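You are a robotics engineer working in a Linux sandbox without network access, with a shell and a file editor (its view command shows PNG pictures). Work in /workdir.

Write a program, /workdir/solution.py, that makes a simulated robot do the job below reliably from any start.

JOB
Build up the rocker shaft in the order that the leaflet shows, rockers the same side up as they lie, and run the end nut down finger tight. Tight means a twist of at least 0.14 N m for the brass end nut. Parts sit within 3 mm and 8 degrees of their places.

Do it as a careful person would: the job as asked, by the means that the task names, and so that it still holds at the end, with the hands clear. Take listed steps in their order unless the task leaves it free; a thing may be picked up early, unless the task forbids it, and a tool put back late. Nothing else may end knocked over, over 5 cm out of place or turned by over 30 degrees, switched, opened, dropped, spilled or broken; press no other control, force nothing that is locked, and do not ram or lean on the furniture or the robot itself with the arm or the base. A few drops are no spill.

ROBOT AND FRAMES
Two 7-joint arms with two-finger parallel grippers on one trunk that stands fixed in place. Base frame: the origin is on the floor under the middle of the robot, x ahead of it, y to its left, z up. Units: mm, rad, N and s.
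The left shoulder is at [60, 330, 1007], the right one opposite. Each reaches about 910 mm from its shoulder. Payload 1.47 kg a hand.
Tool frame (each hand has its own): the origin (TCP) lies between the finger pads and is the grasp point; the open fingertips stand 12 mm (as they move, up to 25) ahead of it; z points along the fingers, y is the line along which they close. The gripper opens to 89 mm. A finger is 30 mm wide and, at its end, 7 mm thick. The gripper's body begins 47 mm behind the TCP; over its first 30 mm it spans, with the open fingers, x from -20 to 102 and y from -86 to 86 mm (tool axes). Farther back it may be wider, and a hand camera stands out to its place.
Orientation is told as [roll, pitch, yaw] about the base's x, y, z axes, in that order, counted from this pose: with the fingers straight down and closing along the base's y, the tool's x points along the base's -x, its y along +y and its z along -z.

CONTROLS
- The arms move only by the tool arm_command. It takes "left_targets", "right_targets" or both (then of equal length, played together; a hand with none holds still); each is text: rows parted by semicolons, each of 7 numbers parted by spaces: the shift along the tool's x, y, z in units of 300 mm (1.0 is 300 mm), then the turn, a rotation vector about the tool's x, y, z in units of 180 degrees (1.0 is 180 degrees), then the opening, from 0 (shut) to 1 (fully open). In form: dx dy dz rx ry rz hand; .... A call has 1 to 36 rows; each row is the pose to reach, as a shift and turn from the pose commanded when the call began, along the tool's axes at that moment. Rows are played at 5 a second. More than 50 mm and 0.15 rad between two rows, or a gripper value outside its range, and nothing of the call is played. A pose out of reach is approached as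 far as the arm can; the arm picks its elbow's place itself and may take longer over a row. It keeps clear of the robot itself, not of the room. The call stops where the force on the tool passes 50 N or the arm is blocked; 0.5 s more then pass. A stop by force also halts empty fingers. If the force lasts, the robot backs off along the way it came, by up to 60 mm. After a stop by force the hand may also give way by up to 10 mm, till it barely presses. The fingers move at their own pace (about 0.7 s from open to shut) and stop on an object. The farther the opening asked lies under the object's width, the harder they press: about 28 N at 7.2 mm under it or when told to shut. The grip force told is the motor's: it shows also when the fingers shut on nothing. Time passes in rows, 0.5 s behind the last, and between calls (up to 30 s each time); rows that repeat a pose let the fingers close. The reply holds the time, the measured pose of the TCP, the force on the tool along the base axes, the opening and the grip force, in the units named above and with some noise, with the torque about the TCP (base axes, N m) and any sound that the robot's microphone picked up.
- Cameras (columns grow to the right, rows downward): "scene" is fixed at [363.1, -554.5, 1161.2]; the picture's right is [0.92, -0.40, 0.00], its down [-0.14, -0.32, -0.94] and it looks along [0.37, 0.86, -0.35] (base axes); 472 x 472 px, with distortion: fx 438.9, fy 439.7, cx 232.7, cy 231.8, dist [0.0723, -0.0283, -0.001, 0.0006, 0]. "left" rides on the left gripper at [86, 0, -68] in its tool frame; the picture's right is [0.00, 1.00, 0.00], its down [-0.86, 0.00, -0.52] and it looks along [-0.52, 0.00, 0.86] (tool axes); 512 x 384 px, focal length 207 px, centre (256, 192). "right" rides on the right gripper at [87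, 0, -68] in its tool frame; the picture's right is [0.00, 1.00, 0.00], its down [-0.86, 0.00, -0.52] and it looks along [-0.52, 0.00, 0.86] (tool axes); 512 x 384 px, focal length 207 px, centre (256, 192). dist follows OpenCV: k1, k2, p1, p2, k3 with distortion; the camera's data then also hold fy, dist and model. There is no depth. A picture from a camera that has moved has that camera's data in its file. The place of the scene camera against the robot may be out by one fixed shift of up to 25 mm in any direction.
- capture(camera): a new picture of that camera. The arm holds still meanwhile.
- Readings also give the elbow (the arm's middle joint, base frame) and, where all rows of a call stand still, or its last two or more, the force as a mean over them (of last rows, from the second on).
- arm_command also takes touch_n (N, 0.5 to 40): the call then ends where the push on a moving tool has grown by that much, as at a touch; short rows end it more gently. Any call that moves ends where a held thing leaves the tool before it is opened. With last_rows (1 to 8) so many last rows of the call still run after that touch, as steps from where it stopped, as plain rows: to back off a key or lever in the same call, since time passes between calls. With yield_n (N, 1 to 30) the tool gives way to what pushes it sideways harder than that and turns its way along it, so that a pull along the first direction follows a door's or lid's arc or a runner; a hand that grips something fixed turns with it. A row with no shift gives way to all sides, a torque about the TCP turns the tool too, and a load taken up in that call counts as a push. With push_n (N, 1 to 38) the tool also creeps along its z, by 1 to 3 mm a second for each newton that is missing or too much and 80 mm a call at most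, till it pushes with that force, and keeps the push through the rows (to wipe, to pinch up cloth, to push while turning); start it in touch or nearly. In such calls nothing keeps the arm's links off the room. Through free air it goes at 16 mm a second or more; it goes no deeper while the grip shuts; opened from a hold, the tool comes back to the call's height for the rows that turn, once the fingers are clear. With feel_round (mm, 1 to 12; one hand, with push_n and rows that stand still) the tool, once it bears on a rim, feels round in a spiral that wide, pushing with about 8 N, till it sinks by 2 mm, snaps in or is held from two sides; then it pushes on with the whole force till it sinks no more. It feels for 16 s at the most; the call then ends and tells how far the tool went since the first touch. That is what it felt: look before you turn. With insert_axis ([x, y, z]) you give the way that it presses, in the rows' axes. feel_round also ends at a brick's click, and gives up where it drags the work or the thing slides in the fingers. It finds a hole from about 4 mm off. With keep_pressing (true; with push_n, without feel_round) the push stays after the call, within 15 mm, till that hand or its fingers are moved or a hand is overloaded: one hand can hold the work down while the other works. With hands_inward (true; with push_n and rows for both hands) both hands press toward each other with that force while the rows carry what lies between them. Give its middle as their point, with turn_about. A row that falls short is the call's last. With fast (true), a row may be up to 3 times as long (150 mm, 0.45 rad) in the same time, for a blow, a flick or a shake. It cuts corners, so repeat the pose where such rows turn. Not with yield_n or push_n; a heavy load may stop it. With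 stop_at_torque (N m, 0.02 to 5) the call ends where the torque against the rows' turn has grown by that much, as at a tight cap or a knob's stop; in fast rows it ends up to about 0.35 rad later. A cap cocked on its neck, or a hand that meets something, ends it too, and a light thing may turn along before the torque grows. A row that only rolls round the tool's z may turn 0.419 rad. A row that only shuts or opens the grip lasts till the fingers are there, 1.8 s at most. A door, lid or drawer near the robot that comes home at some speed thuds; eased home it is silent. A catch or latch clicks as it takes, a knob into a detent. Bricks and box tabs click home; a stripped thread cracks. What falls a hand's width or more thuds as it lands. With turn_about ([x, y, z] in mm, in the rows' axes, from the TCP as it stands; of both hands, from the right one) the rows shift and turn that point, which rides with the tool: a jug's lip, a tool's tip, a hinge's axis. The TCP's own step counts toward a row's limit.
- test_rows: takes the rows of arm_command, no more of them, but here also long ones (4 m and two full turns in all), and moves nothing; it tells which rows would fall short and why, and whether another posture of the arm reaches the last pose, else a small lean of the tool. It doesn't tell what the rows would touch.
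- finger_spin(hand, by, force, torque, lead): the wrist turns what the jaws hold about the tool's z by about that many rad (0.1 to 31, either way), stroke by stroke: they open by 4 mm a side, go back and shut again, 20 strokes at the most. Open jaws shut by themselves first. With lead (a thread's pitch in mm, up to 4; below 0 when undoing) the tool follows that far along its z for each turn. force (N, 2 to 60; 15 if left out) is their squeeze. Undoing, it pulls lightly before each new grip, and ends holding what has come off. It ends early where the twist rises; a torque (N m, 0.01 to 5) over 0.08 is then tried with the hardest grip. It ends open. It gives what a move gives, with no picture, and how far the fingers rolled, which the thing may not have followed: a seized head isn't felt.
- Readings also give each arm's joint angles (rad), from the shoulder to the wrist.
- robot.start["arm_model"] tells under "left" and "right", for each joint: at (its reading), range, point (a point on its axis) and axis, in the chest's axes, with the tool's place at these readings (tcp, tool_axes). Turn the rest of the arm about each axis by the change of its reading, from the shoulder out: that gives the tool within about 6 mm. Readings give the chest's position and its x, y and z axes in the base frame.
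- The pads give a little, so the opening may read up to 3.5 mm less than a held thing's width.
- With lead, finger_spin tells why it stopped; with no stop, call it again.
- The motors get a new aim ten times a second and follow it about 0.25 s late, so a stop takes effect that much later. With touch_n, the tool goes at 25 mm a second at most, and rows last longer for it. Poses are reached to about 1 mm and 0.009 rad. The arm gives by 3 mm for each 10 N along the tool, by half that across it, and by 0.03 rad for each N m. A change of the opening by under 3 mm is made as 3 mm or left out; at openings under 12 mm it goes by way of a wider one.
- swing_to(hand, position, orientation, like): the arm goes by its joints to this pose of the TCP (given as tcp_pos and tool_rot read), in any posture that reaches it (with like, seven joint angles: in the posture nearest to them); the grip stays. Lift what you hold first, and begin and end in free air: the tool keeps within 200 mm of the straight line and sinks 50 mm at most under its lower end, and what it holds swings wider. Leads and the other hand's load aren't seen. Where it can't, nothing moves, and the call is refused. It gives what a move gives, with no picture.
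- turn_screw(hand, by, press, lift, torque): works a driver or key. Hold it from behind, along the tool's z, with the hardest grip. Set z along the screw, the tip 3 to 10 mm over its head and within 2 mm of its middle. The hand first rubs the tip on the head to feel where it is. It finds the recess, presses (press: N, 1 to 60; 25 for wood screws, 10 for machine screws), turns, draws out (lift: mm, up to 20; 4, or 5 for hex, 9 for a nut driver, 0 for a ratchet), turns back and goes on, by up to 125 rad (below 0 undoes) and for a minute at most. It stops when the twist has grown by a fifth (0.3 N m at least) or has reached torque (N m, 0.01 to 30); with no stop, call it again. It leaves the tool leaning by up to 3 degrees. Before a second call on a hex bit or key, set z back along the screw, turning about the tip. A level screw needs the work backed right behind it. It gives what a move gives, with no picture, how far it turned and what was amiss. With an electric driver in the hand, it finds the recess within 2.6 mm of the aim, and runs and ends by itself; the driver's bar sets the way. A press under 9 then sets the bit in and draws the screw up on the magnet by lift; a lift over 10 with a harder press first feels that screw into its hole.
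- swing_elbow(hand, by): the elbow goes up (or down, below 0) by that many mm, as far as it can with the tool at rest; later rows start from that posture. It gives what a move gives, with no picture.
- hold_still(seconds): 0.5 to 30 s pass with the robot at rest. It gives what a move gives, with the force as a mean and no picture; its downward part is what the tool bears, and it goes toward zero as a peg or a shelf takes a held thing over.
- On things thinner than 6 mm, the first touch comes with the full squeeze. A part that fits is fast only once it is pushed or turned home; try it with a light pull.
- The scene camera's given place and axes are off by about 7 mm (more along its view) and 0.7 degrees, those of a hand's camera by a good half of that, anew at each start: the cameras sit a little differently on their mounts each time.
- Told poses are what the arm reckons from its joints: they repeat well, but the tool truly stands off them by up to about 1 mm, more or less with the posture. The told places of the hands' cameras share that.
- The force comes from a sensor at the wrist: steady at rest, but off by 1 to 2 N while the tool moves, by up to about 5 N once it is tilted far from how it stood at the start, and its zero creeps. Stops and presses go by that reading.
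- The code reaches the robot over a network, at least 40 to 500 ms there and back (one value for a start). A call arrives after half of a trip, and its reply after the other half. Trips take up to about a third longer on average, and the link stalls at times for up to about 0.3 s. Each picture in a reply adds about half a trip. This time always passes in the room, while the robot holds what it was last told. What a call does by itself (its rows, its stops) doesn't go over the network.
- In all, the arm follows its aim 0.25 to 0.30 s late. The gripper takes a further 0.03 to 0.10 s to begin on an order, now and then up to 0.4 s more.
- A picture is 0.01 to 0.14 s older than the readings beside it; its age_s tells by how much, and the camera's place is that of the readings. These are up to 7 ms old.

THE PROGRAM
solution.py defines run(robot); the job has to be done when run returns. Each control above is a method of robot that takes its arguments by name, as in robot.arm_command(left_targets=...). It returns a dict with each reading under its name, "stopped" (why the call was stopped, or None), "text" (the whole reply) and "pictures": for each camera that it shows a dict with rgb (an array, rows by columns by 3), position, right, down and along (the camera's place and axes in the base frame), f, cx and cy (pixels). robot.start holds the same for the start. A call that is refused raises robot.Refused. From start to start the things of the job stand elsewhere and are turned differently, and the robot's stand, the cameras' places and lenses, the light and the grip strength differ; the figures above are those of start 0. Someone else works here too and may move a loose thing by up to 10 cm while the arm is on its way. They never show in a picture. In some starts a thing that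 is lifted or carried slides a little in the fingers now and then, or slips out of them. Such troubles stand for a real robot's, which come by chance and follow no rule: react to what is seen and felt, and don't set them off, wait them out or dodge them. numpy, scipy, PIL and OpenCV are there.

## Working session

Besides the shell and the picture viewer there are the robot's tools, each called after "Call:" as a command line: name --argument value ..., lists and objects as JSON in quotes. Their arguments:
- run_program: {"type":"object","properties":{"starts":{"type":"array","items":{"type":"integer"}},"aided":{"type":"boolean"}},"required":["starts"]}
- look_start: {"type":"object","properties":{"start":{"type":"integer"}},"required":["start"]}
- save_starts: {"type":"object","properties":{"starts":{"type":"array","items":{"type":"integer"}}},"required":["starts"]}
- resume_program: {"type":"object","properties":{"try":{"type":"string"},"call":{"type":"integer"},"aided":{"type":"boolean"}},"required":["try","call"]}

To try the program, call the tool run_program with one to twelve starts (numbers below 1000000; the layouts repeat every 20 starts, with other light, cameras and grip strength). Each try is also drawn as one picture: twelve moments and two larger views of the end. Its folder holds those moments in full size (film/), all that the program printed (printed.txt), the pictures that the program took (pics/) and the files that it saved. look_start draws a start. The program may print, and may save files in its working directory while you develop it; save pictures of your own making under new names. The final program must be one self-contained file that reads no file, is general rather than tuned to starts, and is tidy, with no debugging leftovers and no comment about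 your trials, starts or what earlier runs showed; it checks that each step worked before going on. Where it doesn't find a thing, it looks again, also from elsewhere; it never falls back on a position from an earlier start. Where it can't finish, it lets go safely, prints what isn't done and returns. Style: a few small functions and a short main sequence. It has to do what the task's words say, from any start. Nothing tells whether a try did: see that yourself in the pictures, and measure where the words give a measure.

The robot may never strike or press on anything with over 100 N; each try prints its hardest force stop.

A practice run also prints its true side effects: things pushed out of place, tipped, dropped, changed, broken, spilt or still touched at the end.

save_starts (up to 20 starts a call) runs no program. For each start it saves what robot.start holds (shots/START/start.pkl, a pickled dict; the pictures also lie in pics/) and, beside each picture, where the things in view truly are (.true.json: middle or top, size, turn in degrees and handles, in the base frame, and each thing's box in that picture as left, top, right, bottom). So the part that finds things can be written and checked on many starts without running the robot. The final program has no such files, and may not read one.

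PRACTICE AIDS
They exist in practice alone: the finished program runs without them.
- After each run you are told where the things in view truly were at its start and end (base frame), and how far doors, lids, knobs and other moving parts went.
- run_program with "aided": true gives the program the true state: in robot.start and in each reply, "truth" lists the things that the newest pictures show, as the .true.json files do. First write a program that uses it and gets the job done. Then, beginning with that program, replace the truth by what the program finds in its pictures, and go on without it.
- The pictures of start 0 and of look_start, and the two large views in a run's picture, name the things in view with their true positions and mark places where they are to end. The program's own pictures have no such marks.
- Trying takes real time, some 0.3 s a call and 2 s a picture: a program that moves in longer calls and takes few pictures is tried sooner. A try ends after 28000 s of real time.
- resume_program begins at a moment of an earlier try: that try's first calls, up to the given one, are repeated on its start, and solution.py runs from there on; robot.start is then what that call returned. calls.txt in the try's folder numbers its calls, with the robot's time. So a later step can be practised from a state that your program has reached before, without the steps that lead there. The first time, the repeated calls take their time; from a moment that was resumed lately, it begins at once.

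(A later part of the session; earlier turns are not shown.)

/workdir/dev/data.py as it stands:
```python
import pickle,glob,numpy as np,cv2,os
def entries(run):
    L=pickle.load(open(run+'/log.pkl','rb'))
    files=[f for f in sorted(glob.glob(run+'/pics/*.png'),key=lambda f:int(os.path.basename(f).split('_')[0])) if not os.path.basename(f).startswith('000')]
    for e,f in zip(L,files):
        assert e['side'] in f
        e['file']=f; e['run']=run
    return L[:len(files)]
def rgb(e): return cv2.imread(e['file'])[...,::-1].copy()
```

```bash
cd /workdir; ls; ls src dev runs; wc -l src/*.py; cat src/a_head.py src/b_arm.py
```

```text
dev
pics
runs
shots
solution.py
src
start0
v
dev:
colstat.py
data.py
e1.py
e2.py
e3.py
e4.py
e5.py
e6.py
e7.py
fing.py
kin.py
lib0.py
mont.py
mounts.pkl
nut1.py
offplan.py
rec.py
rect.py
stub.py
t1.py
t2.py
t3.py
t4.py
t5.py
t6.py
track.py
vis.py

runs:
002_start0
003_start12
004_start12
005_start12
005_start3
006_start0
006_start1
006_start2
006_start3
006_start4
006_start5
007_start12
007_start23
007_start3
007_start32
008_start0
008_start3
009_start10
009_start11
009_start12
009_start13
009_start6
009_start7
009_start8
009_start9
010_start8
011_start8

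src:
a_head.py
b_arm.py
c_see.py
d_plan.py
e_steps.py
  148 src/a_head.py
  141 src/b_arm.py
  124 src/c_see.py
  176 src/d_plan.py
  200 src/e_steps.py
  789 total
"""Builds up the rocker shaft and runs its end nut down finger tight.

Each part is found with a hand camera, taken by its hub with the hand leaning so far that
the shaft passes behind the gripper, threaded on by feel and carried down to its seat.
Lengths are in mm, headings in degrees about the base's z axis.
"""
from dataclasses import dataclass, replace
from functools import cached_property, lru_cache
from itertools import islice, product

import cv2
import numpy as np
from scipy.ndimage import gaussian_filter, map_coordinates
from scipy.optimize import least_squares, minimize
from scipy.spatial.transform import Rotation

# The leaflet's order, from the foot of the shaft up. The nut comes last.
GROUP = ["black rocker", "pedestal", "blue rocker"]
ORDER = GROUP + ["spring"] + GROUP + ["spring"] + GROUP + ["collar"]

PLATE_TOP, FIRST_SEAT, SHOULDER, SHAFT_TOP = 12.0, 26.0, 252.0, 264.0  # over the board
BOARD_SIZE, BOARD_THICKNESS = (300.0, 660.0), 12.0
THREAD_PITCH, NUT_TORQUE = 1.75, 0.2
LEAN = 40.0  # of the hand, from the vertical, while it carries a part down the shaft
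HOVER, HEADROOM = 90.0, 10.0  # of the hand over a loose part, of a held part over the shaft
UP = np.array([0.0, 0.0, 1.0])
FINGERS_DOWN = np.diag([-1.0, 1.0, -1.0])


class Trouble(Exception):
    """A step did not work out."""


def spin(heading):
    return Rotation.from_euler("z", heading, degrees=True).as_matrix()


def toward(heading):
    return spin(heading)[:, 0]


def wrap(angle, period=360.0):
    return (angle + period / 2) % period - period / 2


def tool_axes(heading, lean):
    """The fingers point down and, by `lean`, toward `heading`; the camera trails."""
    return Rotation.from_euler("yz", [-lean, heading], degrees=True).as_matrix() @ FINGERS_DOWN


# ---------------------------------------------------------------- the things

def prism(outline, low, high):
    return np.array([[(x, y, z) for x, y in outline] for z in (low, high)], float)


def block(x0, x1, y0, y1, low, high):
    return prism([(x0, y0), (x1, y0), (x1, y1), (x0, y1)], low, high)


def disc(radius, low, high, x=0.0, y=0.0, corners=24):
    angles = np.arange(corners) * 2 * np.pi / corners
    return prism(np.c_[x + radius * np.cos(angles), y + radius * np.sin(angles)], low, high)


@dataclass(frozen=True)
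class Kind:
    """A kind of thing, about its bore, lying as it is to sit when the stand's label faces -x."""
    colour: str
    height: float
    solids: tuple  # convex prisms
    grips: tuple = ()  # heading of the hand, point (x, y) between the fingers, width
    period: float = 360.0  # the turn after which it looks the same; 0 for round things
    shown: tuple = ()  # the prisms that have its colour, where not all do


def hub_grips(width, headings):
    return tuple((heading, (0.0, 0.0), width) for heading in headings)


ROCKER_BODY = (
    disc(14, 0, 16),
    prism([(8.5, -11), (-7.5, -12), (2, -35), (7, -35)], 3, 13),
    prism([(7.5, 11), (6, 18), (-5, 18), (-7, 11)], 3, 13),
    block(-5.5, 6.5, 18, 27.5, 4, 12))
ROCKER = Kind(
    "black", 16.0, (*ROCKER_BODY, block(-12, 14.5, 20.5, 25.5, 6, 10), disc(4.3, 3, 13, -1.5, -33.5)),
    hub_grips(28, (-68, 68, -90, 90, -112, 112)) + ((0, (0, -5), 67), (180, (0, -5), 67)),
    shown=ROCKER_BODY)
PEDESTAL_BODY = (
    disc(15, 0, 20),
    prism([(-9, 11.5), (-27, 14.5), (-27, -14.5), (-9, -11.5)], 0, 20),
    block(-34, -27, -27, 27, 0, 20))
PLATE = prism([(x * a, y * b) for x, y in ((1, 1), (-1, 1), (-1, -1), (1, -1))
               for a, b in ((70, 65), (65, 70))[::x * y]], 0, PLATE_TOP)
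BOARD = block(-150, 150, -330, 330, -BOARD_THICKNESS, 0)
KINDS = {
    "black rocker": ROCKER,
    "blue rocker": replace(ROCKER, colour="blue"),
    "pedestal": Kind("grey", 20.0, PEDESTAL_BODY,
                     ((-90, (-9.5, 0), 49), (90, (-9.5, 0), 49)) + hub_grips(30, (0, 180, 155, -155)),
                     shown=tuple(solid[1:] for solid in PEDESTAL_BODY)),
    "spring": Kind("brass", 30.0, (disc(12.5, 0, 30),), hub_grips(25, range(-180, 180, 15)), 0,
                   shown=(disc(12.2, 2, 27.5),)),
    "collar": Kind("bronze", 10.0, (disc(15.5, 0, 10),), hub_grips(31, range(-180, 180, 15)), 0),
    "nut": Kind("brass", 12.0, (disc(15, 0, 12, corners=6),), hub_grips(26, range(-180, 180, 60)), 60),
    "stand": Kind("red", PLATE_TOP, (PLATE, disc(18, 0, FIRST_SEAT), disc(9, 0, SHAFT_TOP)),
                  shown=(PLATE,)),
    "board": Kind("wood", 0.0, (BOARD, block(-140, 140, 312, 326, 0, 12),
                                block(-140, 140, -326, -312, 0, 12)), shown=(BOARD,)),
}

# Colours against the board's: the logs of red over green, of blue over green and of green,
# each with its spread.
COLOURS = {
    "wood": ((0.0, 0.0, -0.1), (0.04, 0.07, 0.45)),
    "bench": ((0.02, 0.13, -0.55), (0.04, 0.05, 0.35)),
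    "grey": ((-0.14, 0.30, 0.0), (0.05, 0.08, 0.35)),
    "black": ((-0.08, 0.22, -1.45), (0.08, 0.14, 0.45)),
    "blue": ((-0.38, 0.64, -0.5), (0.12, 0.16, 0.45)),
    "brass": ((0.05, -0.42, -0.45), (0.07, 0.2, 0.6)),
    "bronze": ((0.36, -0.14, -0.65), (0.11, 0.13, 0.5)),
    "red": ((0.5, 0.27, -1.15), (0.18, 0.1, 0.5)),
}


@dataclass(frozen=True, eq=False)
class Thing:
    name: str
    pos: np.ndarray  # the middle of the bore at the thing's underside
    heading: float = 0.0
    score: float = 1.0  # how well it matched the picture

    @property
    def kind(self):
        return KINDS[self.name]

    def at(self, *local):
        return self.pos + spin(self.heading) @ local

    def solids(self, shown=False):
        turn = spin(self.heading).T
        return [self.pos + solid @ turn for solid in shown and self.kind.shown or self.kind.solids]

    def distance(self, other):
        return np.linalg.norm((self.pos - other.pos)[:2])


# ---------------------------------------------------------------- the arms

class Chain:
    """An arm's kinematics, from the model that the robot gives."""
    REST_PULL = np.array([0.0, 0.0, 1.0, 0.0, 0.5, 0.0, 0.15])  # elbow up, wrist mid-range

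    def __init__(self, start, side):
        model, chest = start["arm_model"][side], np.array(start["chest position"])
        self.at = np.array(model["at"])
        self.low, self.high = np.array(model["range"]).T
        self.points = np.array(model["point"]) + chest
        self.axes = np.array(model["axis"])
        self.tcp = np.array(model["tcp"]) + chest
        self.tool = Rotation.from_matrix(np.transpose(model["tool_axes"])).as_matrix()

    def forward(self, joints):
        """The TCP, the tool's axes, and each joint's point and axis."""
        turns = Rotation.from_rotvec(self.axes * (joints - self.at)[:, None]).as_matrix()
        turn, shift, points, axes = np.eye(3), np.zeros(3), [], []
        for point, axis, own in zip(self.points, self.axes, turns):
            points.append(turn @ point + shift)
            axes.append(turn @ axis)
            shift, turn = shift + turn @ (point - own @ point), turn @ own
        return turn @ self.tcp + shift, turn @ self.tool, np.array(points), np.array(axes)

    def solve(self, pos, tool, joints):
        """Joint angles for a pose, continued from `joints`; None where it is out of reach."""
        for step in range(60):
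            at, now, points, axes = self.forward(joints)
            error = np.r_[(pos - at) / 300, Rotation.from_matrix(tool @ now.T).as_rotvec()]
            if step > 25 and np.linalg.norm(error) < 0.002:
                return joints
            jacobian = np.r_[np.cross(axes, at - points).T / 300, axes.T]
            inverse = jacobian.T @ np.linalg.inv(jacobian @ jacobian.T + 3e-4 * np.eye(6))
            change = inverse @ error
            if step < 22:
                change -= 0.4 * (np.eye(7) - inverse @ jacobian) @ (self.REST_PULL * joints)
            change *= 0.35 / max(0.35, np.abs(change).max())
            joints = np.clip(joints + change, self.low + 0.12, self.high - 0.12)
        return None

    def postures(self, pos, tool):
        """The ways to hold a pose, the wrist rolled one way or the other, the easier first."""
        bearing = np.arctan2(*(pos - self.points[0])[1::-1]) * self.axes[0, 2]
        seeds = [np.array([bearing, 0.6, 0, 1.7, 0.5 * way, 0.7, 1.8 * way]) for way in (1, -1)]
        found = [self.solve(pos, tool, seed) for seed in seeds]
        found = [joints for joints in found if joints is not None and abs(joints[2]) < 1.0]
        return sorted(found, key=lambda joints: self.REST_PULL @ joints ** 2)


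class Hand:
    """One arm with its gripper and camera."""
    FULL_OPENING = 89.0

    def __init__(self, robot, side):
        self.robot, self.side = robot, side
        self.outward = 1 if side == "left" else -1
        self.chain = Chain(robot.start, side)
        self.rest = self.chain.points[0] + [360, -30 * self.outward, 30]
        self.read(robot.start)
        self.asked = self.width
        picture = robot.start["pictures"][side]
        self.mount = self.axes.T @ (picture["position"] - self.pos)  # the camera's place
        self.mount = calibrate(picture, self)
        self.wood = None  # the board's colour, as this camera sees it
        self.grip = None  # how it holds a part, while it does

    def read(self, reply):
        side = self.side
        self.pos = np.array(reply[f"{side}_tcp_pos"])
        self.axes = Rotation.from_euler("xyz", reply[f"{side}_tool_rot"]).as_matrix() @ FINGERS_DOWN
        self.joints = np.array(reply[f"{side}_joint angles"])
        self.force = np.array(reply[f"{side}_wrist_force"])
        self.width = reply[f"{side}_width"]
        self.stopped = reply["stopped"]
        return reply

    def move(self, pos, axes=None, step=30.0, **options):
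        """Goes straight to a pose; tells whether it got there."""
        axes = self.axes if axes is None else axes
        shift = self.axes.T @ (pos - self.pos)
        turn = Rotation.from_matrix(self.axes.T @ axes).as_rotvec()
        count = int(min(36, max(np.linalg.norm(shift) / step, np.linalg.norm(turn) / 0.12) + 1))
        opening = min(1.0, self.asked / self.FULL_OPENING)
        rows = [[*shift * share / 300, *turn * share / np.pi, opening]
                for share in np.arange(1, count + 1) / count]
        text = "; ".join(" ".join(f"{value:.5f}" for value in row) for row in rows)
        self.read(self.robot.arm_command(**{f"{self.side}_targets": text}, **options))
        return not self.stopped and np.linalg.norm(self.pos - pos) < 4

    def open(self, width):
        self.asked = width
        self.move(self.pos)

    def swing(self, joints):
        """Goes by the joints to a posture; tells whether it got there."""
        pos, axes = self.chain.forward(joints)[:2]
        angles = Rotation.from_matrix(axes @ FINGERS_DOWN).as_euler("xyz")
        try:
            self.read(self.robot.swing_to(hand=self.side, position=pos.tolist(),
                                          orientation=angles.tolist(), like=joints.tolist()))
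        except self.robot.Refused:
            return False
        return np.linalg.norm(self.pos - pos) < 10

    def feel_down(self, radius):
        """Feels round, pressing straight down, till the held part sinks."""
        self.move(self.pos, push_n=4, feel_round=radius, insert_axis=(-self.axes[2]).tolist())

    def holds(self):
        return self.grip is not None and abs(self.width - self.grip.width + 0.5) < 2.5

    def look(self):
        return View(self.robot.capture(camera=self.side)["pictures"][self.side], self)


def fingertip(width):
    """How far the fingertips stand ahead of the TCP at an opening."""
    return np.interp(width, [29, 45, 54, 67, 89], [25.2, 23.8, 22.2, 19.9, 11.7])


def hand_boxes(width):
    """Boxes round the gripper and its camera in the tool frame, the fingers' first."""
    half, tip = width / 2, fingertip(width)
    boxes = np.array([
        [(-15, 15), (half, half + 7), (tip - 42, tip)],  # finger
        [(-7, 7), (half + 7, half + 12), (tip - 50, tip - 9)],  # its rib
        [(-8, 8), (half, 56 + width / 3), (-65, -30)],  # knuckle
        [(-20, 20), (0, 48), (-80, -47)], [(-38, 38), (0, 50), (-150, -80)],  # body
        [(-54, -38), (0, 15), (-120, -80)], [(-45, 45), (0, 45), (-290, -150)],
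        [(76, 95), (0, 14), (-90, -63)], [(95, 108), (0, 14), (-95, -78)],  # camera
    ])
    return [box * [[1], [side], [1]] for box in boxes for side in (1, -1)]


@lru_cache
def hand_points(width):
    """Points all through the gripper and its camera, in the tool frame."""
    ticks = [[np.linspace(a, b, 3 if abs(b - a) < 10 else 7) for a, b in box]
             for box in hand_boxes(width)]
    return np.array([point for box in ticks for point in product(*box)])
```

```bash
cd /workdir; cat src/c_see.py src/d_plan.py
```

```text
# ---------------------------------------------------------------- seeing

class View:
    """A picture of a hand's camera, with the camera's place set right."""

    def __init__(self, picture, hand):
        self.hand = hand
        self.eye = hand.pos + hand.axes @ hand.mount
        self.axes = np.c_[picture["right"], picture["down"], picture["along"]]
        self.focal, self.centre = picture["f"], np.array([picture["cx"], picture["cy"]]) - 0.5
        self.rgb = gaussian_filter(picture["rgb"].astype(np.float32), (0.6, 0.6, 0))
        self.logs = np.log(self.rgb + 6)
        self.free = np.ones(self.rgb.shape[:2], np.float32)
        self.hide(hand.pos + np.array(list(product(*box))) @ hand.axes.T
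                  for box in hand_boxes(hand.width)[:8])

    def project(self, points):
        local = (points - self.eye) @ self.axes
        return self.centre + self.focal * local[..., :2] / np.maximum(local[..., 2:], 1)

    def hide(self, solids):
        for solid in solids:
            hull = cv2.convexHull(self.project(solid.reshape(-1, 3)).round().astype(np.int32))
            cv2.fillConvexPoly(self.free, hull, 0)
            cv2.polylines(self.free, [hull], True, 0, 3)

    def paint(self):
        """For each colour, how surely each pixel has it."""
        tint = self.logs - self.hand.wood
        tint[..., ::2] -= tint[..., 1:2]
        odds = {colour: (1 + (((tint[..., [0, 2, 1]] - mean) / spread) ** 2).sum(2) / 4) ** -3
                for colour, (mean, spread) in COLOURS.items()}
        total = sum(odds.values()) + 0.002
        return {colour: (odd / total).astype(np.float32) for colour, odd in odds.items()}

    @cached_property
    def colours(self):
        return self.paint()


def sample(image, pixels):
    flat = pixels.reshape(-1, pixels.shape[-2], 2).astype(np.float32)
    values = cv2.remap(image, flat, None, cv2.INTER_LINEAR)
    return values.reshape(pixels.shape[:-1] + image.shape[2:])


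def outline(view, solids):
    """Points on the unhidden outline of some prisms, and the outward ways in the picture."""
    points, ways, hulls = [], [], []
    for solid in solids:
        corners = solid.reshape(-1, 3)
        hull = corners[cv2.convexHull(view.project(corners).astype(np.float32), returnPoints=False)[:, 0]]
        pixels = view.project(hull)
        sides = np.roll(pixels, -1, 0) - pixels
        lengths = np.linalg.norm(sides, axis=1) + 1e-9
        outward = sides[:, ::-1] * [1, -1] / lengths[:, None]
        along = np.interp(np.arange(0, lengths.sum() - 0.1, max(1.0, lengths.sum() / 150)),
                          np.r_[0, lengths.cumsum()], np.arange(len(hull) + 1))
        side, share = along.astype(int), along[:, None] % 1
        points.append(hull[side] * (1 - share) + np.roll(hull, -1, 0)[side] * share)
        ways.append(outward[side])
        hulls.append((outward, (pixels * outward).sum(1)))
    points, ways = np.vstack(points), np.vstack(ways)
    pixels = view.project(points)
    keep = sample(view.free, pixels) > 0.9
    for outward, offsets in hulls:
        keep &= ((pixels + 0.7 * ways) @ outward.T > offsets).any(1)
    return points[keep], ways[keep]


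def colour_step(view, thing, pixels, ways):
    """How much more of the thing's colour there is inside the outline than outside."""
    image = view.colours[thing.kind.colour]
    return sum(sample(image, pixels - gap * ways) - sample(image, pixels + gap * ways)
               for gap in (1.0, 2.5)) / 2


def edge_step(view, thing, pixels, ways):
    """How sharply the picture changes across the outline."""
    change = sample(view.rgb, pixels - 0.7 * ways) - sample(view.rgb, pixels + 0.7 * ways)
    return np.sqrt(np.linalg.norm(change, axis=-1) + 2)


def settle(views, thing, measure, steps, rounds):
    """Shifts and turns a thing by ever smaller steps to where its outline fits the views best."""
    steps = np.array(steps, float) * [1, 1, 1, thing.kind.period > 0]
    grid = np.array(list(product(*[(0, -1, 1, -2, 2) if step else (0,) for step in steps])))
    for moves in (grid * steps / 2 ** halvings for halvings in range(rounds)):
        turns = Rotation.from_euler("z", moves[:, 3:], degrees=True).as_matrix().transpose(0, 2, 1)
        scores = np.zeros(len(moves))
        for view in views:
            points, ways = outline(view, thing.solids(shown=True))
            if len(points) > 12:
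                moved = (points - thing.pos) @ turns + thing.pos + moves[:, None, :3]
                scores += measure(view, thing, view.project(moved), ways).mean(1) / len(views)
        best = moves[scores.argmax()]
        thing = Thing(thing.name, thing.pos + best[:3], thing.heading + best[3], scores.max())
    return thing


def calibrate(picture, hand):
    """The camera's true place on the hand, less the told one, from the fingers' edges."""
    half = hand.width / 2
    edges = [((-FX, half, -18), (-FX, half, 7), (-1, -1, 0)),
             ((-11, half, FZ), (11, half, FZ), (0, -1, 1)),
             ((FX2, half + FT, -3), (FX2, half + FT, 8), (1, 1, 0))]
    view, points, ways = View(picture, hand), [], []
    for edge in np.array([np.multiply(edge, (1, side, 1)) for edge in edges for side in (1, -1)]):
        line = hand.pos + np.linspace(edge[0], edge[1], 12) @ hand.axes.T
        ends = view.project(np.array([line[0], line[-1], line[0] + hand.axes @ edge[2]]))
        way = (ends[1] - ends[0])[::-1] * [1, -1]
        points.append(line)
        ways += [way * np.sign(way @ (ends[2] - ends[0])) / np.linalg.norm(way)] * len(line)
    points, ways, grey = np.vstack(points), np.array(ways), view.rgb.mean(2)
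    dark = np.median(sample(grey, view.project(points) - 7 * ways))
    shift = np.zeros(3)
    for reach, step, gap, ceiling in ((10, 1, 1.5, dark + 35), (4, 0.3, 0.8, 255), (4, 0.08, 0.8, 255)):
        shifts = shift + step * np.array(list(product(range(-reach, reach + 1), repeat=3)))
        pixels, image = view.project(points - (shifts @ hand.axes.T)[:, None]), np.minimum(grey, ceiling)
        rise = sample(image, pixels + gap * ways) - sample(image, pixels - gap * ways)
        shift = shifts[np.sqrt(np.maximum(rise, 0) + 4).sum(1).argmax()]
    return hand.mount + shift

FX,FZ,FX2,FT=14.53,11.75,16.43,6.35
# ---------------------------------------------------------------- planning

class Relief:
    """How high things stand over each spot of the bench, with a margin round them."""
    SPAN = 700

    def __init__(self, board, things, margin):
        self.corner = board.pos[:2] - self.SPAN
        leaflet = board.pos + block(190, 600, -600, 600, 0, 270) @ spin(board.heading).T
        solids = [leaflet] + [solid for thing in [board, *things] for solid in thing.solids()]
        tops = np.full((2 * self.SPAN,) * 2, board.pos[2] - BOARD_THICKNESS, np.float32)
        for solid in sorted(solids, key=lambda solid: solid[1, 0, 2]):
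            cells = np.round(solid[1, :, :2] - self.corner).astype(np.int32)
            cv2.fillConvexPoly(tops, cells, float(solid[1, 0, 2]))
        kernel = cv2.getStructuringElement(cv2.MORPH_ELLIPSE, (2 * margin + 1,) * 2)
        self.tops = cv2.dilate(tops, kernel)

    def clearance(self, points):
        """How far the points stay above everything, at the least."""
        cells = np.clip(np.round(points[:, :2] - self.corner), 0, 2 * self.SPAN - 1).astype(int)
        return (points[:, 2] - self.tops[cells[:, 1], cells[:, 0]]).min()


class Bench:
    """What is known of the work: the stand, its board, the parts on the shaft and the loose ones."""

    def __init__(self, hands, stand, board):
        self.hands, self.stand, self.board = hands, stand, board
        self.fitted = []
        self.seen = {hand: [] for hand in hands}

    def seat(self, name, index=None):
        """Where a part is to sit; by default on top of those that are fitted."""
        level = FIRST_SEAT + sum(KINDS[below].height for below in self.fitted[:index])
        return Thing(name, self.stand.at(0, 0, level), self.stand.heading)

    def loose(self):
        return [part for parts in self.seen.values() for part in parts]

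    def relief(self, without=None, margin=2):
        stack = [self.seat(name, index) for index, name in enumerate(self.fitted)]
        others = [part for part in self.loose() if part is not without]
        return Relief(self.board, [self.stand, *stack, *others], margin)

    def side_of(self, thing):
        """The hand on whose side of the stand a thing lies."""
        return self.hands[int((thing.pos - self.stand.pos) @ toward(self.board.heading + 90) < 0)]


def arm_points(hand, joints, width):
    """Points on the outside of the hand and the forearm in a posture."""
    pos, axes, points, _ = hand.chain.forward(joints)
    spine = np.vstack([np.linspace(points[3], points[4], 25), np.linspace(points[4], points[6], 8)])
    ring = disc(55, -50, 0, corners=20)[0] * [[[1, 1, 0.4]], [[0.6, 0.6, 1]]]
    forearm = (spine[:, None] + ring.reshape(-1, 3)).reshape(-1, 3)
    return np.vstack([pos + hand_points(round(width)) @ axes.T, forearm])


@dataclass(frozen=True)
class Grip:
    """How a hand holds a part."""
    hand: Hand
    heading: float  # of the hand, less that of the part
    point: tuple
    width: float
    lean: float
    play: float = 14.0  # between the open fingers and the part
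    slack: tuple = (0.0, 0.0)  # how far ahead of its aim and above it the hand has closed

    def pose(self, part):
        """The TCP and the tool's axes, the fingers ending just over the part's underside."""
        heading, lean = part.heading + self.heading, np.radians(self.lean)
        over = fingertip(self.width) * np.cos(lean) + 15 * np.sin(lean) + 1.5 + self.slack[1]
        ahead = 7.0 * self.lean / LEAN - self.slack[0]
        return part.at(*self.point, over) - ahead * toward(heading), tool_axes(heading, self.lean)

    def awkwardness(self, part):
        return abs(wrap(part.heading + self.heading + 55 * self.hand.outward))

    def hover(self, part, relief):
        """The posture from which the hand comes down round the part; None where it cannot."""
        pos, axes = self.pose(part)
        for width in (self.width + self.play, self.width):
            if relief.clearance(pos + hand_points(width) @ axes.T) < 0.5:
                return None
        for joints in self.hand.chain.postures(pos, axes):
            if relief.clearance(arm_points(self.hand, joints, self.width)) > -1:
                above = self.hand.chain.solve(pos + HOVER * UP, axes, joints)
                if above is not None:
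                    return above
        return None


def grips(bench, part, leans, plays=(14, 8)):
    """The ways to hold a part, the easier first."""
    found = [Grip(hand, *grip, lean, play) for hand in bench.hands for grip in part.kind.grips
             for lean in leans for play in plays]
    return sorted(found, key=lambda grip: (grip.hand is not bench.side_of(part), -grip.play,
                                           grip.awkwardness(part)))


def way_on(bench, grip, name):
    """The seat, and the posture beside the shaft's top from which this grip gets a part to it."""
    seat, chain = bench.seat(name), grip.hand.chain
    headings = [seat.heading]
    if seat.kind.period < 360:
        headings = [-grip.hand.outward * way - grip.heading for way in (60, 30, 120)]
    for heading in headings:
        seat = replace(seat, heading=heading)
        pos, axes = grip.pose(replace(seat, pos=bench.stand.at(0, 0, SHAFT_TOP + HEADROOM)))
        back = (chain.points[0] - pos) * [1, 1, 0] if grip.lean == 0 else -axes[:, 2] * [1, 1, 0]
        for joints in chain.postures(pos, axes):
            gate = chain.solve(pos + 110 * back / np.linalg.norm(back), axes, joints)
            if gate is not None and chain.solve(*grip.pose(seat), joints) is not None:
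                return seat, gate
    return None


def carrying_grip(bench, part, relief):
    """A grip that takes the part from where it lies onto the shaft, with its first posture."""
    for grip in grips(bench, part, [0 if part.name == "nut" else LEAN]):
        hover = None if grip.point[1] else grip.hover(part, relief)
        if hover is not None and way_on(bench, grip, part.name):
            return grip, hover
    return None


def better_place(bench, part, relief):
    """A grip, its postures and a free place, for a part that cannot be carried from where it is."""
    roomy = bench.relief(part, margin=25)
    spots = [bench.board.at(x, y, 0) for x in (-110, -70, -30) for y in range(-270, 271, 30)]
    places = [Thing(part.name, spot, bench.stand.heading) for spot in spots]
    places = [place for place in sorted(places, key=part.distance)
              if roomy.clearance(np.vstack([solid[0] for solid in place.solids()])) > -1]
    places = list(islice((place for place in places if carrying_grip(bench, place, relief)), 4))
    for grip in grips(bench, part, (0, 20, LEAN)):
        hover = grip.hover(part, relief)
        for place in places if hover is not None else ():
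            for turn in range(0, 360, int(part.kind.period) or 30):
                turned = replace(place, heading=place.heading + turn)
                there = grip.hover(turned, relief)
                if there is not None:
                    return grip, hover, turned, there
    return None


def travel(bench, hand, goal):
    """Swings the arm to a posture, by a detour nearer the robot where something is in the way."""
    def clear(a, b):
        for joints in np.linspace(a, b, 30):
            points = arm_points(hand, joints, hand.width)
            if hand.grip:
                points = np.vstack([points, hand.chain.forward(joints)[0] + disc(38, -32, 0)[0]])
            if relief.clearance(points) < 5:
                return False
        return True

    def drawn_back(joints, by):
        pos, axes = hand.chain.forward(joints)[:2]
        return hand.chain.solve(np.array([pos[0] - by, pos[1], bench.stand.pos[2] + 300]), axes, joints)

    if goal is None:
        raise Trouble(f"the {hand.side} arm cannot reach far enough")
    routes = [[goal]]
    for by in (40, 200):
        first, last = drawn_back(hand.joints, by), drawn_back(goal, by)
        routes += [[first, goal], [last, goal], [first, last, goal]]
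    for margin in (20, 4):
        relief = bench.relief(margin=margin)
        for route in routes:
            if all(joints is not None for joints in route):
                if all(map(clear, [hand.joints] + route, route)) and all(map(hand.swing, route)):
                    return
    raise Trouble(f"the {hand.side} arm found no free way")
```

```bash
cd /workdir; cat src/e_steps.py dev/stub.py dev/rec.py dev/nut1.py dev/vis.py
```

```text
# ---------------------------------------------------------------- the steps

def posture(hand, pos, heading, lean):
    return next(iter(hand.chain.postures(pos, tool_axes(heading, lean))), None)


def park(bench, hand):
    """Draws a hand back in front of its shoulder."""
    if np.linalg.norm(hand.pos - hand.rest) > 20:
        travel(bench, hand, posture(hand, hand.rest, -40 * hand.outward, 30))


def go(bench, hand, joints):
    """Brings one arm to a posture with the other one out of its way."""
    for other in bench.hands:
        if other is not hand:
            park(bench, other)
    travel(bench, hand, joints)


def survey(bench, hand, attempt=0):
    """Looks over the hand's side of the board, from another place at each attempt."""
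    x, y, z = [(-25, 240, 248), (40, 280, 220), (-90, 200, 240)][attempt % 3]
    pos = bench.stand.pos + spin(bench.board.heading) @ [x, y * hand.outward, z]
    go(bench, hand, posture(hand, pos, bench.board.heading - 90 * hand.outward, 5))
    view = hand.look()
    bench.stand = relocate_stand(view, bench.stand)
    bench.seen[hand] = [part for part in find_parts(view, bench) if bench.side_of(part) is hand]


def let_go(hand, width, rise=HOVER):
    hand.grip = None
    hand.open(width)
    hand.move(hand.pos + rise * UP)


def close_on(grip, part):
    """Comes down round a part, feeling for anything in the way, and shuts the fingers on it."""
    hand = grip.hand
    pos, axes = grip.pose(part)
    hand.move(pos + 35 * UP, axes)
    hand.move(pos, axes, step=4, touch_n=5)
    if hand.pos[2] < pos[2] + 3:
        hand.open(0)
        miss = hand.pos - pos
        hand.grip = replace(grip, slack=(miss @ toward(part.heading + grip.heading), miss[2]))
    if not hand.holds():
        let_go(hand, grip.width + grip.play)
        raise Trouble(f"the {part.name} did not come between the fingers")


def pick_up(bench, grip, part, hover):
    hand = grip.hand
    go(bench, hand, hover)
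    hand.open(grip.width + grip.play)
    found = locate(hand.look(), part)
    if found is None:
        raise Trouble(f"the {part.name} is not where it was")
    close_on(grip, found)
    bench.seen[bench.side_of(part)].remove(part)
    hand.move(hand.pos + HOVER * UP)
    check_hold(hand, part)


def check_hold(hand, part):
    if not hand.holds():
        raise Trouble(f"the {part.name} slipped from the fingers")


def set_down(bench, hand, place, hover):
    grip = hand.grip
    travel(bench, hand, hover)
    pos, axes = grip.pose(place)
    hand.move(pos + 25 * UP, axes)
    hand.move(pos, axes, step=3, touch_n=4)
    let_go(hand, grip.width + grip.play)


def fetch(bench, name, attempt):
    """Picks up a part of this kind, ready for the shaft; returns the hand and where it lay."""
    def candidates():
        return sorted((part for part in bench.loose() if part.name == name),
                      key=lambda part: part.pos[0])

    sides = {bench.side_of(part) for part in candidates()}
    for hand in bench.hands:
        if hand in sides or not sides:
            survey(bench, hand, attempt)
    for part in candidates():
        plan = carrying_grip(bench, part, bench.relief(part))
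        if plan:
            pick_up(bench, plan[0], part, plan[1])
            return plan[0].hand, part, plan[1]
    for part in candidates():
        plan = better_place(bench, part, bench.relief(part))
        if plan:
            pick_up(bench, plan[0], part, plan[1])
            set_down(bench, plan[0].hand, *plan[2:])
            raise Trouble(f"the {name} had to be laid elsewhere first")
    raise Trouble(f"no {name} was found within reach")


def bring_over_shaft(bench, hand, name):
    """Holds the part just over the shaft's end; returns its seat."""
    seat, gate = way_on(bench, replace(hand.grip, slack=(0, 0)), name)
    travel(bench, hand, gate)
    check_hold(hand, seat)
    pos, axes = hand.grip.pose(replace(seat, pos=bench.stand.at(0, 0, SHAFT_TOP + HEADROOM)))
    hand.move(pos, axes)
    return seat


def slide_on(bench, hand, seat):
    """Feels the held part onto the shaft and carries it down; tells whether it went on."""
    def level():
        return hand.pos[2] - low[2] + seat.pos[2] - bench.stand.pos[2]

    def sink(to, **options):
        hand.move(np.r_[aim, hand.pos[2] + to - level()], axes, **options)

    low, axes = hand.grip.pose(seat)
    aim, bottom = low[:2], seat.pos[2] - bench.stand.pos[2]
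    for radius in (4, 6, 8):
        sink(max(bottom, SHOULDER - 14), step=2.5, touch_n=3)
        if hand.holds() and level() > SHOULDER - 6:
            hand.feel_down(radius)
        aim = hand.pos[:2]
        if not hand.holds() or level() < SHOULDER - 6:
            break
    else:
        return False
    for _ in range(3):
        if hand.holds() and level() > bottom + 1.5:
            sink(bottom + 0.5, step=6, touch_n=8)
    return True


def inspect(bench, hand, grip, seat):
    """Lets go at the seat and looks down on it; returns the part as it sits there, if it does."""
    hand.grip = None
    hand.open(grip.width + 14)
    pos, axes = grip.pose(seat)
    hand.move(np.r_[hand.pos[:2], max(hand.pos[2], pos[2] + 40)])
    hand.move(pos + 110 * UP - 15 * toward(seat.heading + grip.heading), axes)
    return read_seat(hand.look(), bench, seat)


def back_off(hand):
    """Draws the leaning hand away from the shaft."""
    back = hand.axes[:, 2] * [1, 1, 0]
    hand.move(hand.pos - 100 * back / np.linalg.norm(back))


def fit_part(bench, name):
    for attempt in range(8):
        try:
            hand, origin, hover = fetch(bench, name, attempt)
            grip = hand.grip
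            seat = bring_over_shaft(bench, hand, name)
            if hand.holds() and not slide_on(bench, hand, seat):
                hand.move(hand.pos + 25 * UP)
                back_off(hand)
                set_down(bench, hand, origin, hover)
                raise Trouble(f"the {name} did not go onto the shaft")
            part = inspect(bench, hand, grip, seat)
            back_off(hand)
            if part is None:
                raise Trouble(f"the {name} is not on the shaft")
            bench.fitted.append(name)
            return
        except Trouble as trouble:
            print(f"{trouble}; trying again")
            for hand in bench.hands:
                if hand.grip and not hand.holds():
                    hand.grip = None
                    hand.open(45)
    raise Trouble(f"the {name} could not be fitted")


def fit_nut(bench):
    for attempt in range(8):
        try:
            hand, origin, hover = fetch(bench, "nut", attempt)
            seat = bring_over_shaft(bench, hand, "nut")
            break
        except Trouble as trouble:
            print(f"{trouble}; trying again")
    nut_test(bench, hand, seat)


def run(robot):
    hands = [Hand(robot, side) for side in ("left", "right")]
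    bench = Bench(hands, *find_work(hands))
    for hand in hands[::-1]:
        for k in (2,1,0): survey(bench, hand,k)
    for name in ORDER:
        fit_part(bench, name)
    fit_nut(bench)
    for hand in hands:
        park(bench, hand)
# ---- truth stubs
import pickle, time
def calibrate(picture, hand): return None
class View:
    def __init__(self, picture, hand): self.hand=hand
TNAME={'black exhaust rocker':'black rocker','alloy pedestal':'pedestal','blue inlet rocker':'blue rocker','yellow spacer spring':'spring','bronze thrust collar':'collar','brass end nut':'nut','rocker shaft stand':'stand'}
def true_things(truth):
    out=[]
    for t in truth:
        if t['name'] not in TNAME: continue
        n=TNAME[t['name']]; c=np.array(t['centre'],float); y=t['yaw']
        if 'rocker' in n: c=c-5*toward(y)-1.0*toward(y+90)
        if n=='pedestal': c=c+9.5*toward(y+90)
        c[2]=t['foot_top_z'][0]; out.append(Thing(n,c,wrap(y+90),float(t['tilt'])))
    return out
def find_work(hands):
    for hand in hands:
        hand.swing(posture(hand, hand.rest, -40 * hand.outward, 30))
    for hand in hands: hand.look()
    st=[t for t in true_things(hands[0].robot.start['truth']) if t.name=='stand'][0]
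    return st, Thing('board',st.at(50,0,0),0.)
def relocate_stand(view, stand):
    return ([t for t in true_things(REC.truth) if t.name=='stand']+[stand])[0]
def find_parts(view, bench):
    return [t for t in true_things(REC.truth) if t.name!='stand' and t.distance(bench.stand)>20]
def locate(view, part):
    c=[t for t in true_things(REC.truth) if t.name==part.name and t.distance(part)<8]
    if not c: return None
    t=c[0]; h=part.heading if t.kind.period==0 else part.heading+wrap(t.heading-part.heading,t.kind.period)
    return replace(t,heading=h)
def read_seat(view, bench, seat):
    c=[t for t in true_things(REC.truth) if t.name==seat.name and np.linalg.norm(t.pos-seat.pos)<8]
    print('SEATED',seat.name,[( (t.pos-seat.pos).round(1).tolist(),t.heading,t.score) for t in c])
    return c[0] if c else None
# ---- recorder
import pickle, sys, traceback
class Recorder:
    def __init__(s): s.log=[]; s.truth=None; s.n=0; s.t=0
    def bind(s, robot): s.robot=robot; s.start=robot.start; s.Refused=robot.Refused; s.last=robot.start; s.truth=robot.start.get('truth'); pickle.dump(robot.start,open('start.pkl','wb')); return s
    def __getattr__(s, name):
        def call(**kw):
            s.n+=1
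            who='>'.join(f.name for f in traceback.extract_stack()[:-1] if f.name not in('call','run','<module>','real_run','move','look','fit_part','_run_module_as_main','_run_code'))[-60:]
            try: r=getattr(s.robot,name)(**kw)
            except s.Refused as e:
                print('   #%d %s REFUSED %s'%(s.n,who,e)); raise
            if r.get('truth') is not None: s.truth=r['truth']
            if name=='capture':
                fr=sys._getframe(2); loc={k:(v.name,v.pos,v.heading) for k,v in fr.f_locals.items() if isinstance(v,Thing)}
                b=fr.f_locals.get('bench')
                s.log.append(dict(n=s.n,who=who,side=kw['camera'],pic={k:v for k,v in r['pictures'][kw['camera']].items() if k!='rgb'},read={k:v for k,v in s.last.items() if k not in('pictures','truth','text')},truth=r.get('truth'),things=loc,fitted=list(b.fitted) if b else []))
                pickle.dump(s.log,open('log.pkl','wb')); print('   #%d %s picture'%(s.n,who))
            else:
                s.last=r; side=kw.get('hand') or ('left' if 'left_targets' in kw else 'right')
                snd=[l for l in r['text'].split('\n') if 'heard' in l]
                print('   #%d t%.0f %s %s %s p%s w%.1f F%s q%s %s %s'%(s.n,r['t'],who,side[0],name[:5],np.round(r[side+'_tcp_pos'],1).tolist(),r[side+'_width'],np.round(r[side+'_wrist_force'],1).tolist(),np.round(r[side+'_joint angles'],1).tolist(),r['stopped'] or '',snd or ''))
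            return r
        return call
REC=Recorder()
real_run=run
def run(robot):
    try: real_run(REC.bind(robot))
    except Exception: traceback.print_exc(file=sys.stdout)
    print('end t',REC.last['t'],' '*2500)
def nut_test(bench, hand, seat):
    def show(r,tag):
        print(tag, hand.pos, hand.force, r['stopped'], [l for l in r['text'].split('\n') if 'rolled' in l or 'first touch' in l])
        print('   TRUTH',[(t['name'][:8],t['centre'],t['yaw'],t['tilt']) for t in REC.truth if t['centre'][2]>1005 or 'stand' in t['name']])
    hand.look(); p0=hand.pos.copy(); ax=hand.axes
    for off in (4,3,2,1,0):
        hand.move(p0+[off*.7,off*.7,0],ax); hand.move(p0+[off*.7,off*.7,-25], ax, step=1.5, touch_n=3); show(REC.last,'touch %d'%off)
        hand.move(hand.pos,ax,push_n=4); show(REC.last,'push')
        hand.move(hand.pos+6*UP)
    k=int(REC.start['pictures']['scene']['position'][0])%4
    off=[1,2,3,2][k]
    hand.move(p0+[-off*.7,off*.7,0],ax); hand.move(p0+[-off*.7,off*.7,-25], ax, step=1.5, touch_n=3); show(REC.last,'touch %d'%off)
    if k>=2: hand.feel_down(3); show(REC.last,'feel')
    r=hand.read(hand.robot.finger_spin(hand=hand.side,by=8,force=20,torque=0.2,lead=1.5)); show(r,'spin')
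    hand.look()
    hand.grip=None
    hand.open(50); hand.move(hand.pos+25*UP); hand.move(hand.pos+[-100,20,0]); hand.look()
import sys,time; sys.path.insert(0,'dev')
from data import *
for f in ('a_head','b_arm','c_see','d_plan'): exec(open(f'src/{f}.py').read())
src=open('dev/stub.py').read(); exec(src[src.index('TNAME'):src.index('def find_work')])
np.set_printoptions(precision=2,suppress=True,linewidth=170)
class Rob: pass
def load(run):
    r=Rob(); r.start=pickle.load(open(run+'/start.pkl','rb')); return {s:Hand(r,s) for s in('left','right')},entries(run)
def view_of(hands,e):
    h=hands[e['side']]; h.read(e['read']); return View(dict(e['pic'],rgb=rgb(e)),h)
STAND=Thing('stand',np.array([685,160,752.])); BRD=Thing('board',np.array([735,160,752.]))
def draw(view,things,sc=3,crop=None):
    im=cv2.resize(np.clip(view.rgb*1.3,0,255).astype(np.uint8),None,fx=sc,fy=sc,interpolation=cv2.INTER_CUBIC)
    for t in things:
        for p in view.project(outline(view,t.solids(True))[0]): cv2.circle(im,tuple(((p+.5)*sc).astype(int)),1,(0,255,0),-1)
    if crop:
        c=np.clip(view.project(things[0].pos+[0,0,8]),crop,[511-crop,383-crop]).astype(int); im=im[(c[1]-crop)*sc:(c[1]+crop)*sc,(c[0]-crop)*sc:(c[0]+crop)*sc]
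    return np.rot90(im,2)[...,::-1]
def sheet(ims,cols,fn):
    ims=ims+[ims[0]*0]*(-len(ims)%cols); cv2.imwrite(fn,np.vstack([np.hstack(ims[i:i+cols]) for i in range(0,len(ims),cols)]))
def set_wood(hands,L):
    for e in L:
        if 'survey' in e['who'] and hands[e['side']].wood is None:
            v=view_of(hands,e); g=np.array(list(product(range(-130,131,10),range(-300,301,10),[0])))+BRD.pos; u=v.project(g)
            hands[e['side']].wood=np.median(sample(v.logs,u)[sample(v.free,u)>.9],0)
```

```bash
cd /workdir; cat dev/data.py; cat dev/t4.py dev/t6.py dev/rect.py; ls runs/008_start0 runs/008_start0/pics | head -40; ls runs/009_start6 runs/009_start6/pics; ls shots/0 shots/0/*
```

```text
import pickle,glob,numpy as np,cv2,os
def entries(run):
    L=pickle.load(open(run+'/log.pkl','rb'))
    files=[f for f in sorted(glob.glob(run+'/pics/*.png'),key=lambda f:int(os.path.basename(f).split('_')[0])) if not os.path.basename(f).startswith('000')]
    for e,f in zip(L,files):
        assert e['side'] in f
        e['file']=f; e['run']=run
    return L[:len(files)]
def rgb(e): return cv2.imread(e['file'])[...,::-1].copy()
exec(open('dev/vis.py').read())
import fing
from rect import G
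for run in sys.argv[1:]:
    hands,L=load(run); st=pickle.load(open(run+'/start.pkl','rb'))
    for side,h in hands.items():
        if side=='right': continue
        def rep(tag,p,im):
            R=h.axes; C,A=R.T@(p['position']-h.pos),R.T@np.c_[p['right'],p['down'],p['along']]
            e=fing.calib(im,C,A,h.width/2,G)[0]
            print(tag,h.width,'C',C,'A',np.degrees(Rotation.from_matrix(A).as_euler('xyz')),'e',e,'abs',C+e[:3],p.get('age_s'))
        rep('start',st['pictures'][side],st['pictures'][side]['rgb'])
        for e in L:
            if e['side']!=side: continue
            v=view_of(hands,e)
            if h.width>88: rep(e['who'][-5:],e['pic'],rgb(e))
exec(open('dev/vis.py').read())
M=pickle.load(open('dev/mounts.pkl','rb')); V=[]
for run in ['runs/008_start0','runs/008_start3','runs/009_start8']:
    hands,L=load(run); set_wood(hands,L)
    for e in L:
        if any(k in e['who'] for k in('survey','find_work')) and e['n']<80 or ('inspect' in e['who'] and e['n']<95) or ('pick_up' in e['who'] and e['things']['part'][0] in('nut','pedestal','spring')):
            v=view_of(hands,e); x=M[run,e['side']]; R=v.hand.axes; v.eye=v.eye+R@x[:3]; v.axes=R@Rotation.from_rotvec(np.radians(x[3:])).as_matrix()@R.T@v.axes; V.append(v)
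print(len(V))
def plate(h,lo,top): return prism([(x*a,y*b) for x,y in((1,1),(-1,1),(-1,-1),(1,-1)) for a,b in((h,h-5),(h-5,h))[::x*y]],lo,top)
res=[]
for h,lo,top in product((68,68.5,69,69.5,70),(0,1,2,3),(8,9,10,11,12)):
    KINDS['stand']=replace(KINDS['stand'],shown=(plate(h,lo,top),))
    res.append((np.mean([settle([v],STAND,edge_step,(.6,.6,0,0),1).score for v in V]),h,lo,top))
print(np.array(sorted(res)[::-1][:6]))
res=[]
for hx,hy,lo,top in product((148,149,150,151),(328,329,330,331),(-12,-10,-8),(-2,-1,0)):
    KINDS['board']=replace(KINDS['board'],shown=(block(-hx,hx,-hy,hy,lo,top),))
    res.append((np.mean([settle([v],BRD,edge_step,(0,0,0,0),1).score for v in V]),hx,hy,lo,top))
print(np.array(sorted(res)[::-1][:4]))
import sys; sys.path.insert(0,'dev')
from fing import *
import json
G=np.array([-14.53,14.54,11.75,6.35,11.93,16.43])
def load(run,n,side):
    from PIL import Image
    j=json.load(open(f'{run}/pics/{n:03d}_{side}.json')); rgb=np.array(Image.open(f'{run}/pics/{n:03d}_{side}.png').convert('RGB'))
    return rgb,np.array(j['position']),np.c_[j['right'],j['down'],j['along']]
def mount(start,side):
    s=pickle.load(open(f'shots/{start}/start.pkl','rb'));p=s['pictures'][side];R=Rot.from_euler('xyz',s[side+'_tool_rot']).as_matrix()@DOWN
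    C,A=R.T@(p['position']-s[side+'_tcp_pos']),R.T@np.c_[p['right'],p['down'],p['along']]
    e=calib(p['rgb'],C,A,s[side+'_width']/2,G)[0]
    C2,A2=cam(e,C,A); return A.T@(C2-C),A.T@A2
def rect(rgb,C,A,c,z,half=45,sc=9):
    g=(np.arange(2*half*sc)+.5)/sc-half
    X,Y=np.meshgrid(c[0]-g,c[1]-g,indexing='ij'); u=proj(np.stack([X,Y,X*0+z],-1),C,A).astype(np.float32)
    im=cv2.remap(rgb,u[...,0],u[...,1],cv2.INTER_CUBIC)
    for k in range(-40,41,10):
        for l in range(-40,41,10): cv2.circle(im,((half+k)*sc,(half+l)*sc),2 if k or l else 4,(255,0,0),-1)
    return im
if __name__=='__main__':
    out=[]
    for n,side,c,z in ((13,'right',(622,-109),768),(33,'left',(620,305),772),(33,'left',(621,410),768),(20,'right',(645,45),764)):
        d,dA=mount(0,side);rgb,C,A=load('runs/002_start0',n,side); print(C)
        out.append(rect(rgb,C+A@d,A@dA,c,z))
    cv2.imwrite('v/a.png',np.vstack([np.hstack(out[:2]),np.hstack(out[2:])])[...,::-1])
runs/008_start0:
calls.txt
film
film.png
log.pkl
pics
printed.txt
solution.py
start.pkl

runs/008_start0/pics:
000_left.json
000_left.png
000_right.json
000_right.png
000_scene.json
000_scene.png
002_left.json
002_left.png
004_right.json
004_right.png
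009_right.json
009_right.png
013_left.json
013_left.png
015_left.json
015_left.png
019_left.json
019_left.png
034_left.json
034_left.png
038_left.json
038_left.png
042_left.json
042_left.png
057_left.json
057_left.png
063_right.json
063_right.png
066_right.json
runs/009_start6:
calls.txt
film
film.png
log.pkl
pics
printed.txt
solution.py
start.pkl

runs/009_start6/pics:
000_left.json
000_left.png
000_right.json
000_right.png
000_scene.json
000_scene.png
004_left.json
004_left.png
005_right.json
005_right.png
shots/0/start.pkl

shots/0:
pics
start.pkl

shots/0/pics:
000_left.json
000_left.png
000_left.true.json
000_right.json
000_right.png
000_right.true.json
000_scene.json
000_scene.png
000_scene.true.json
```

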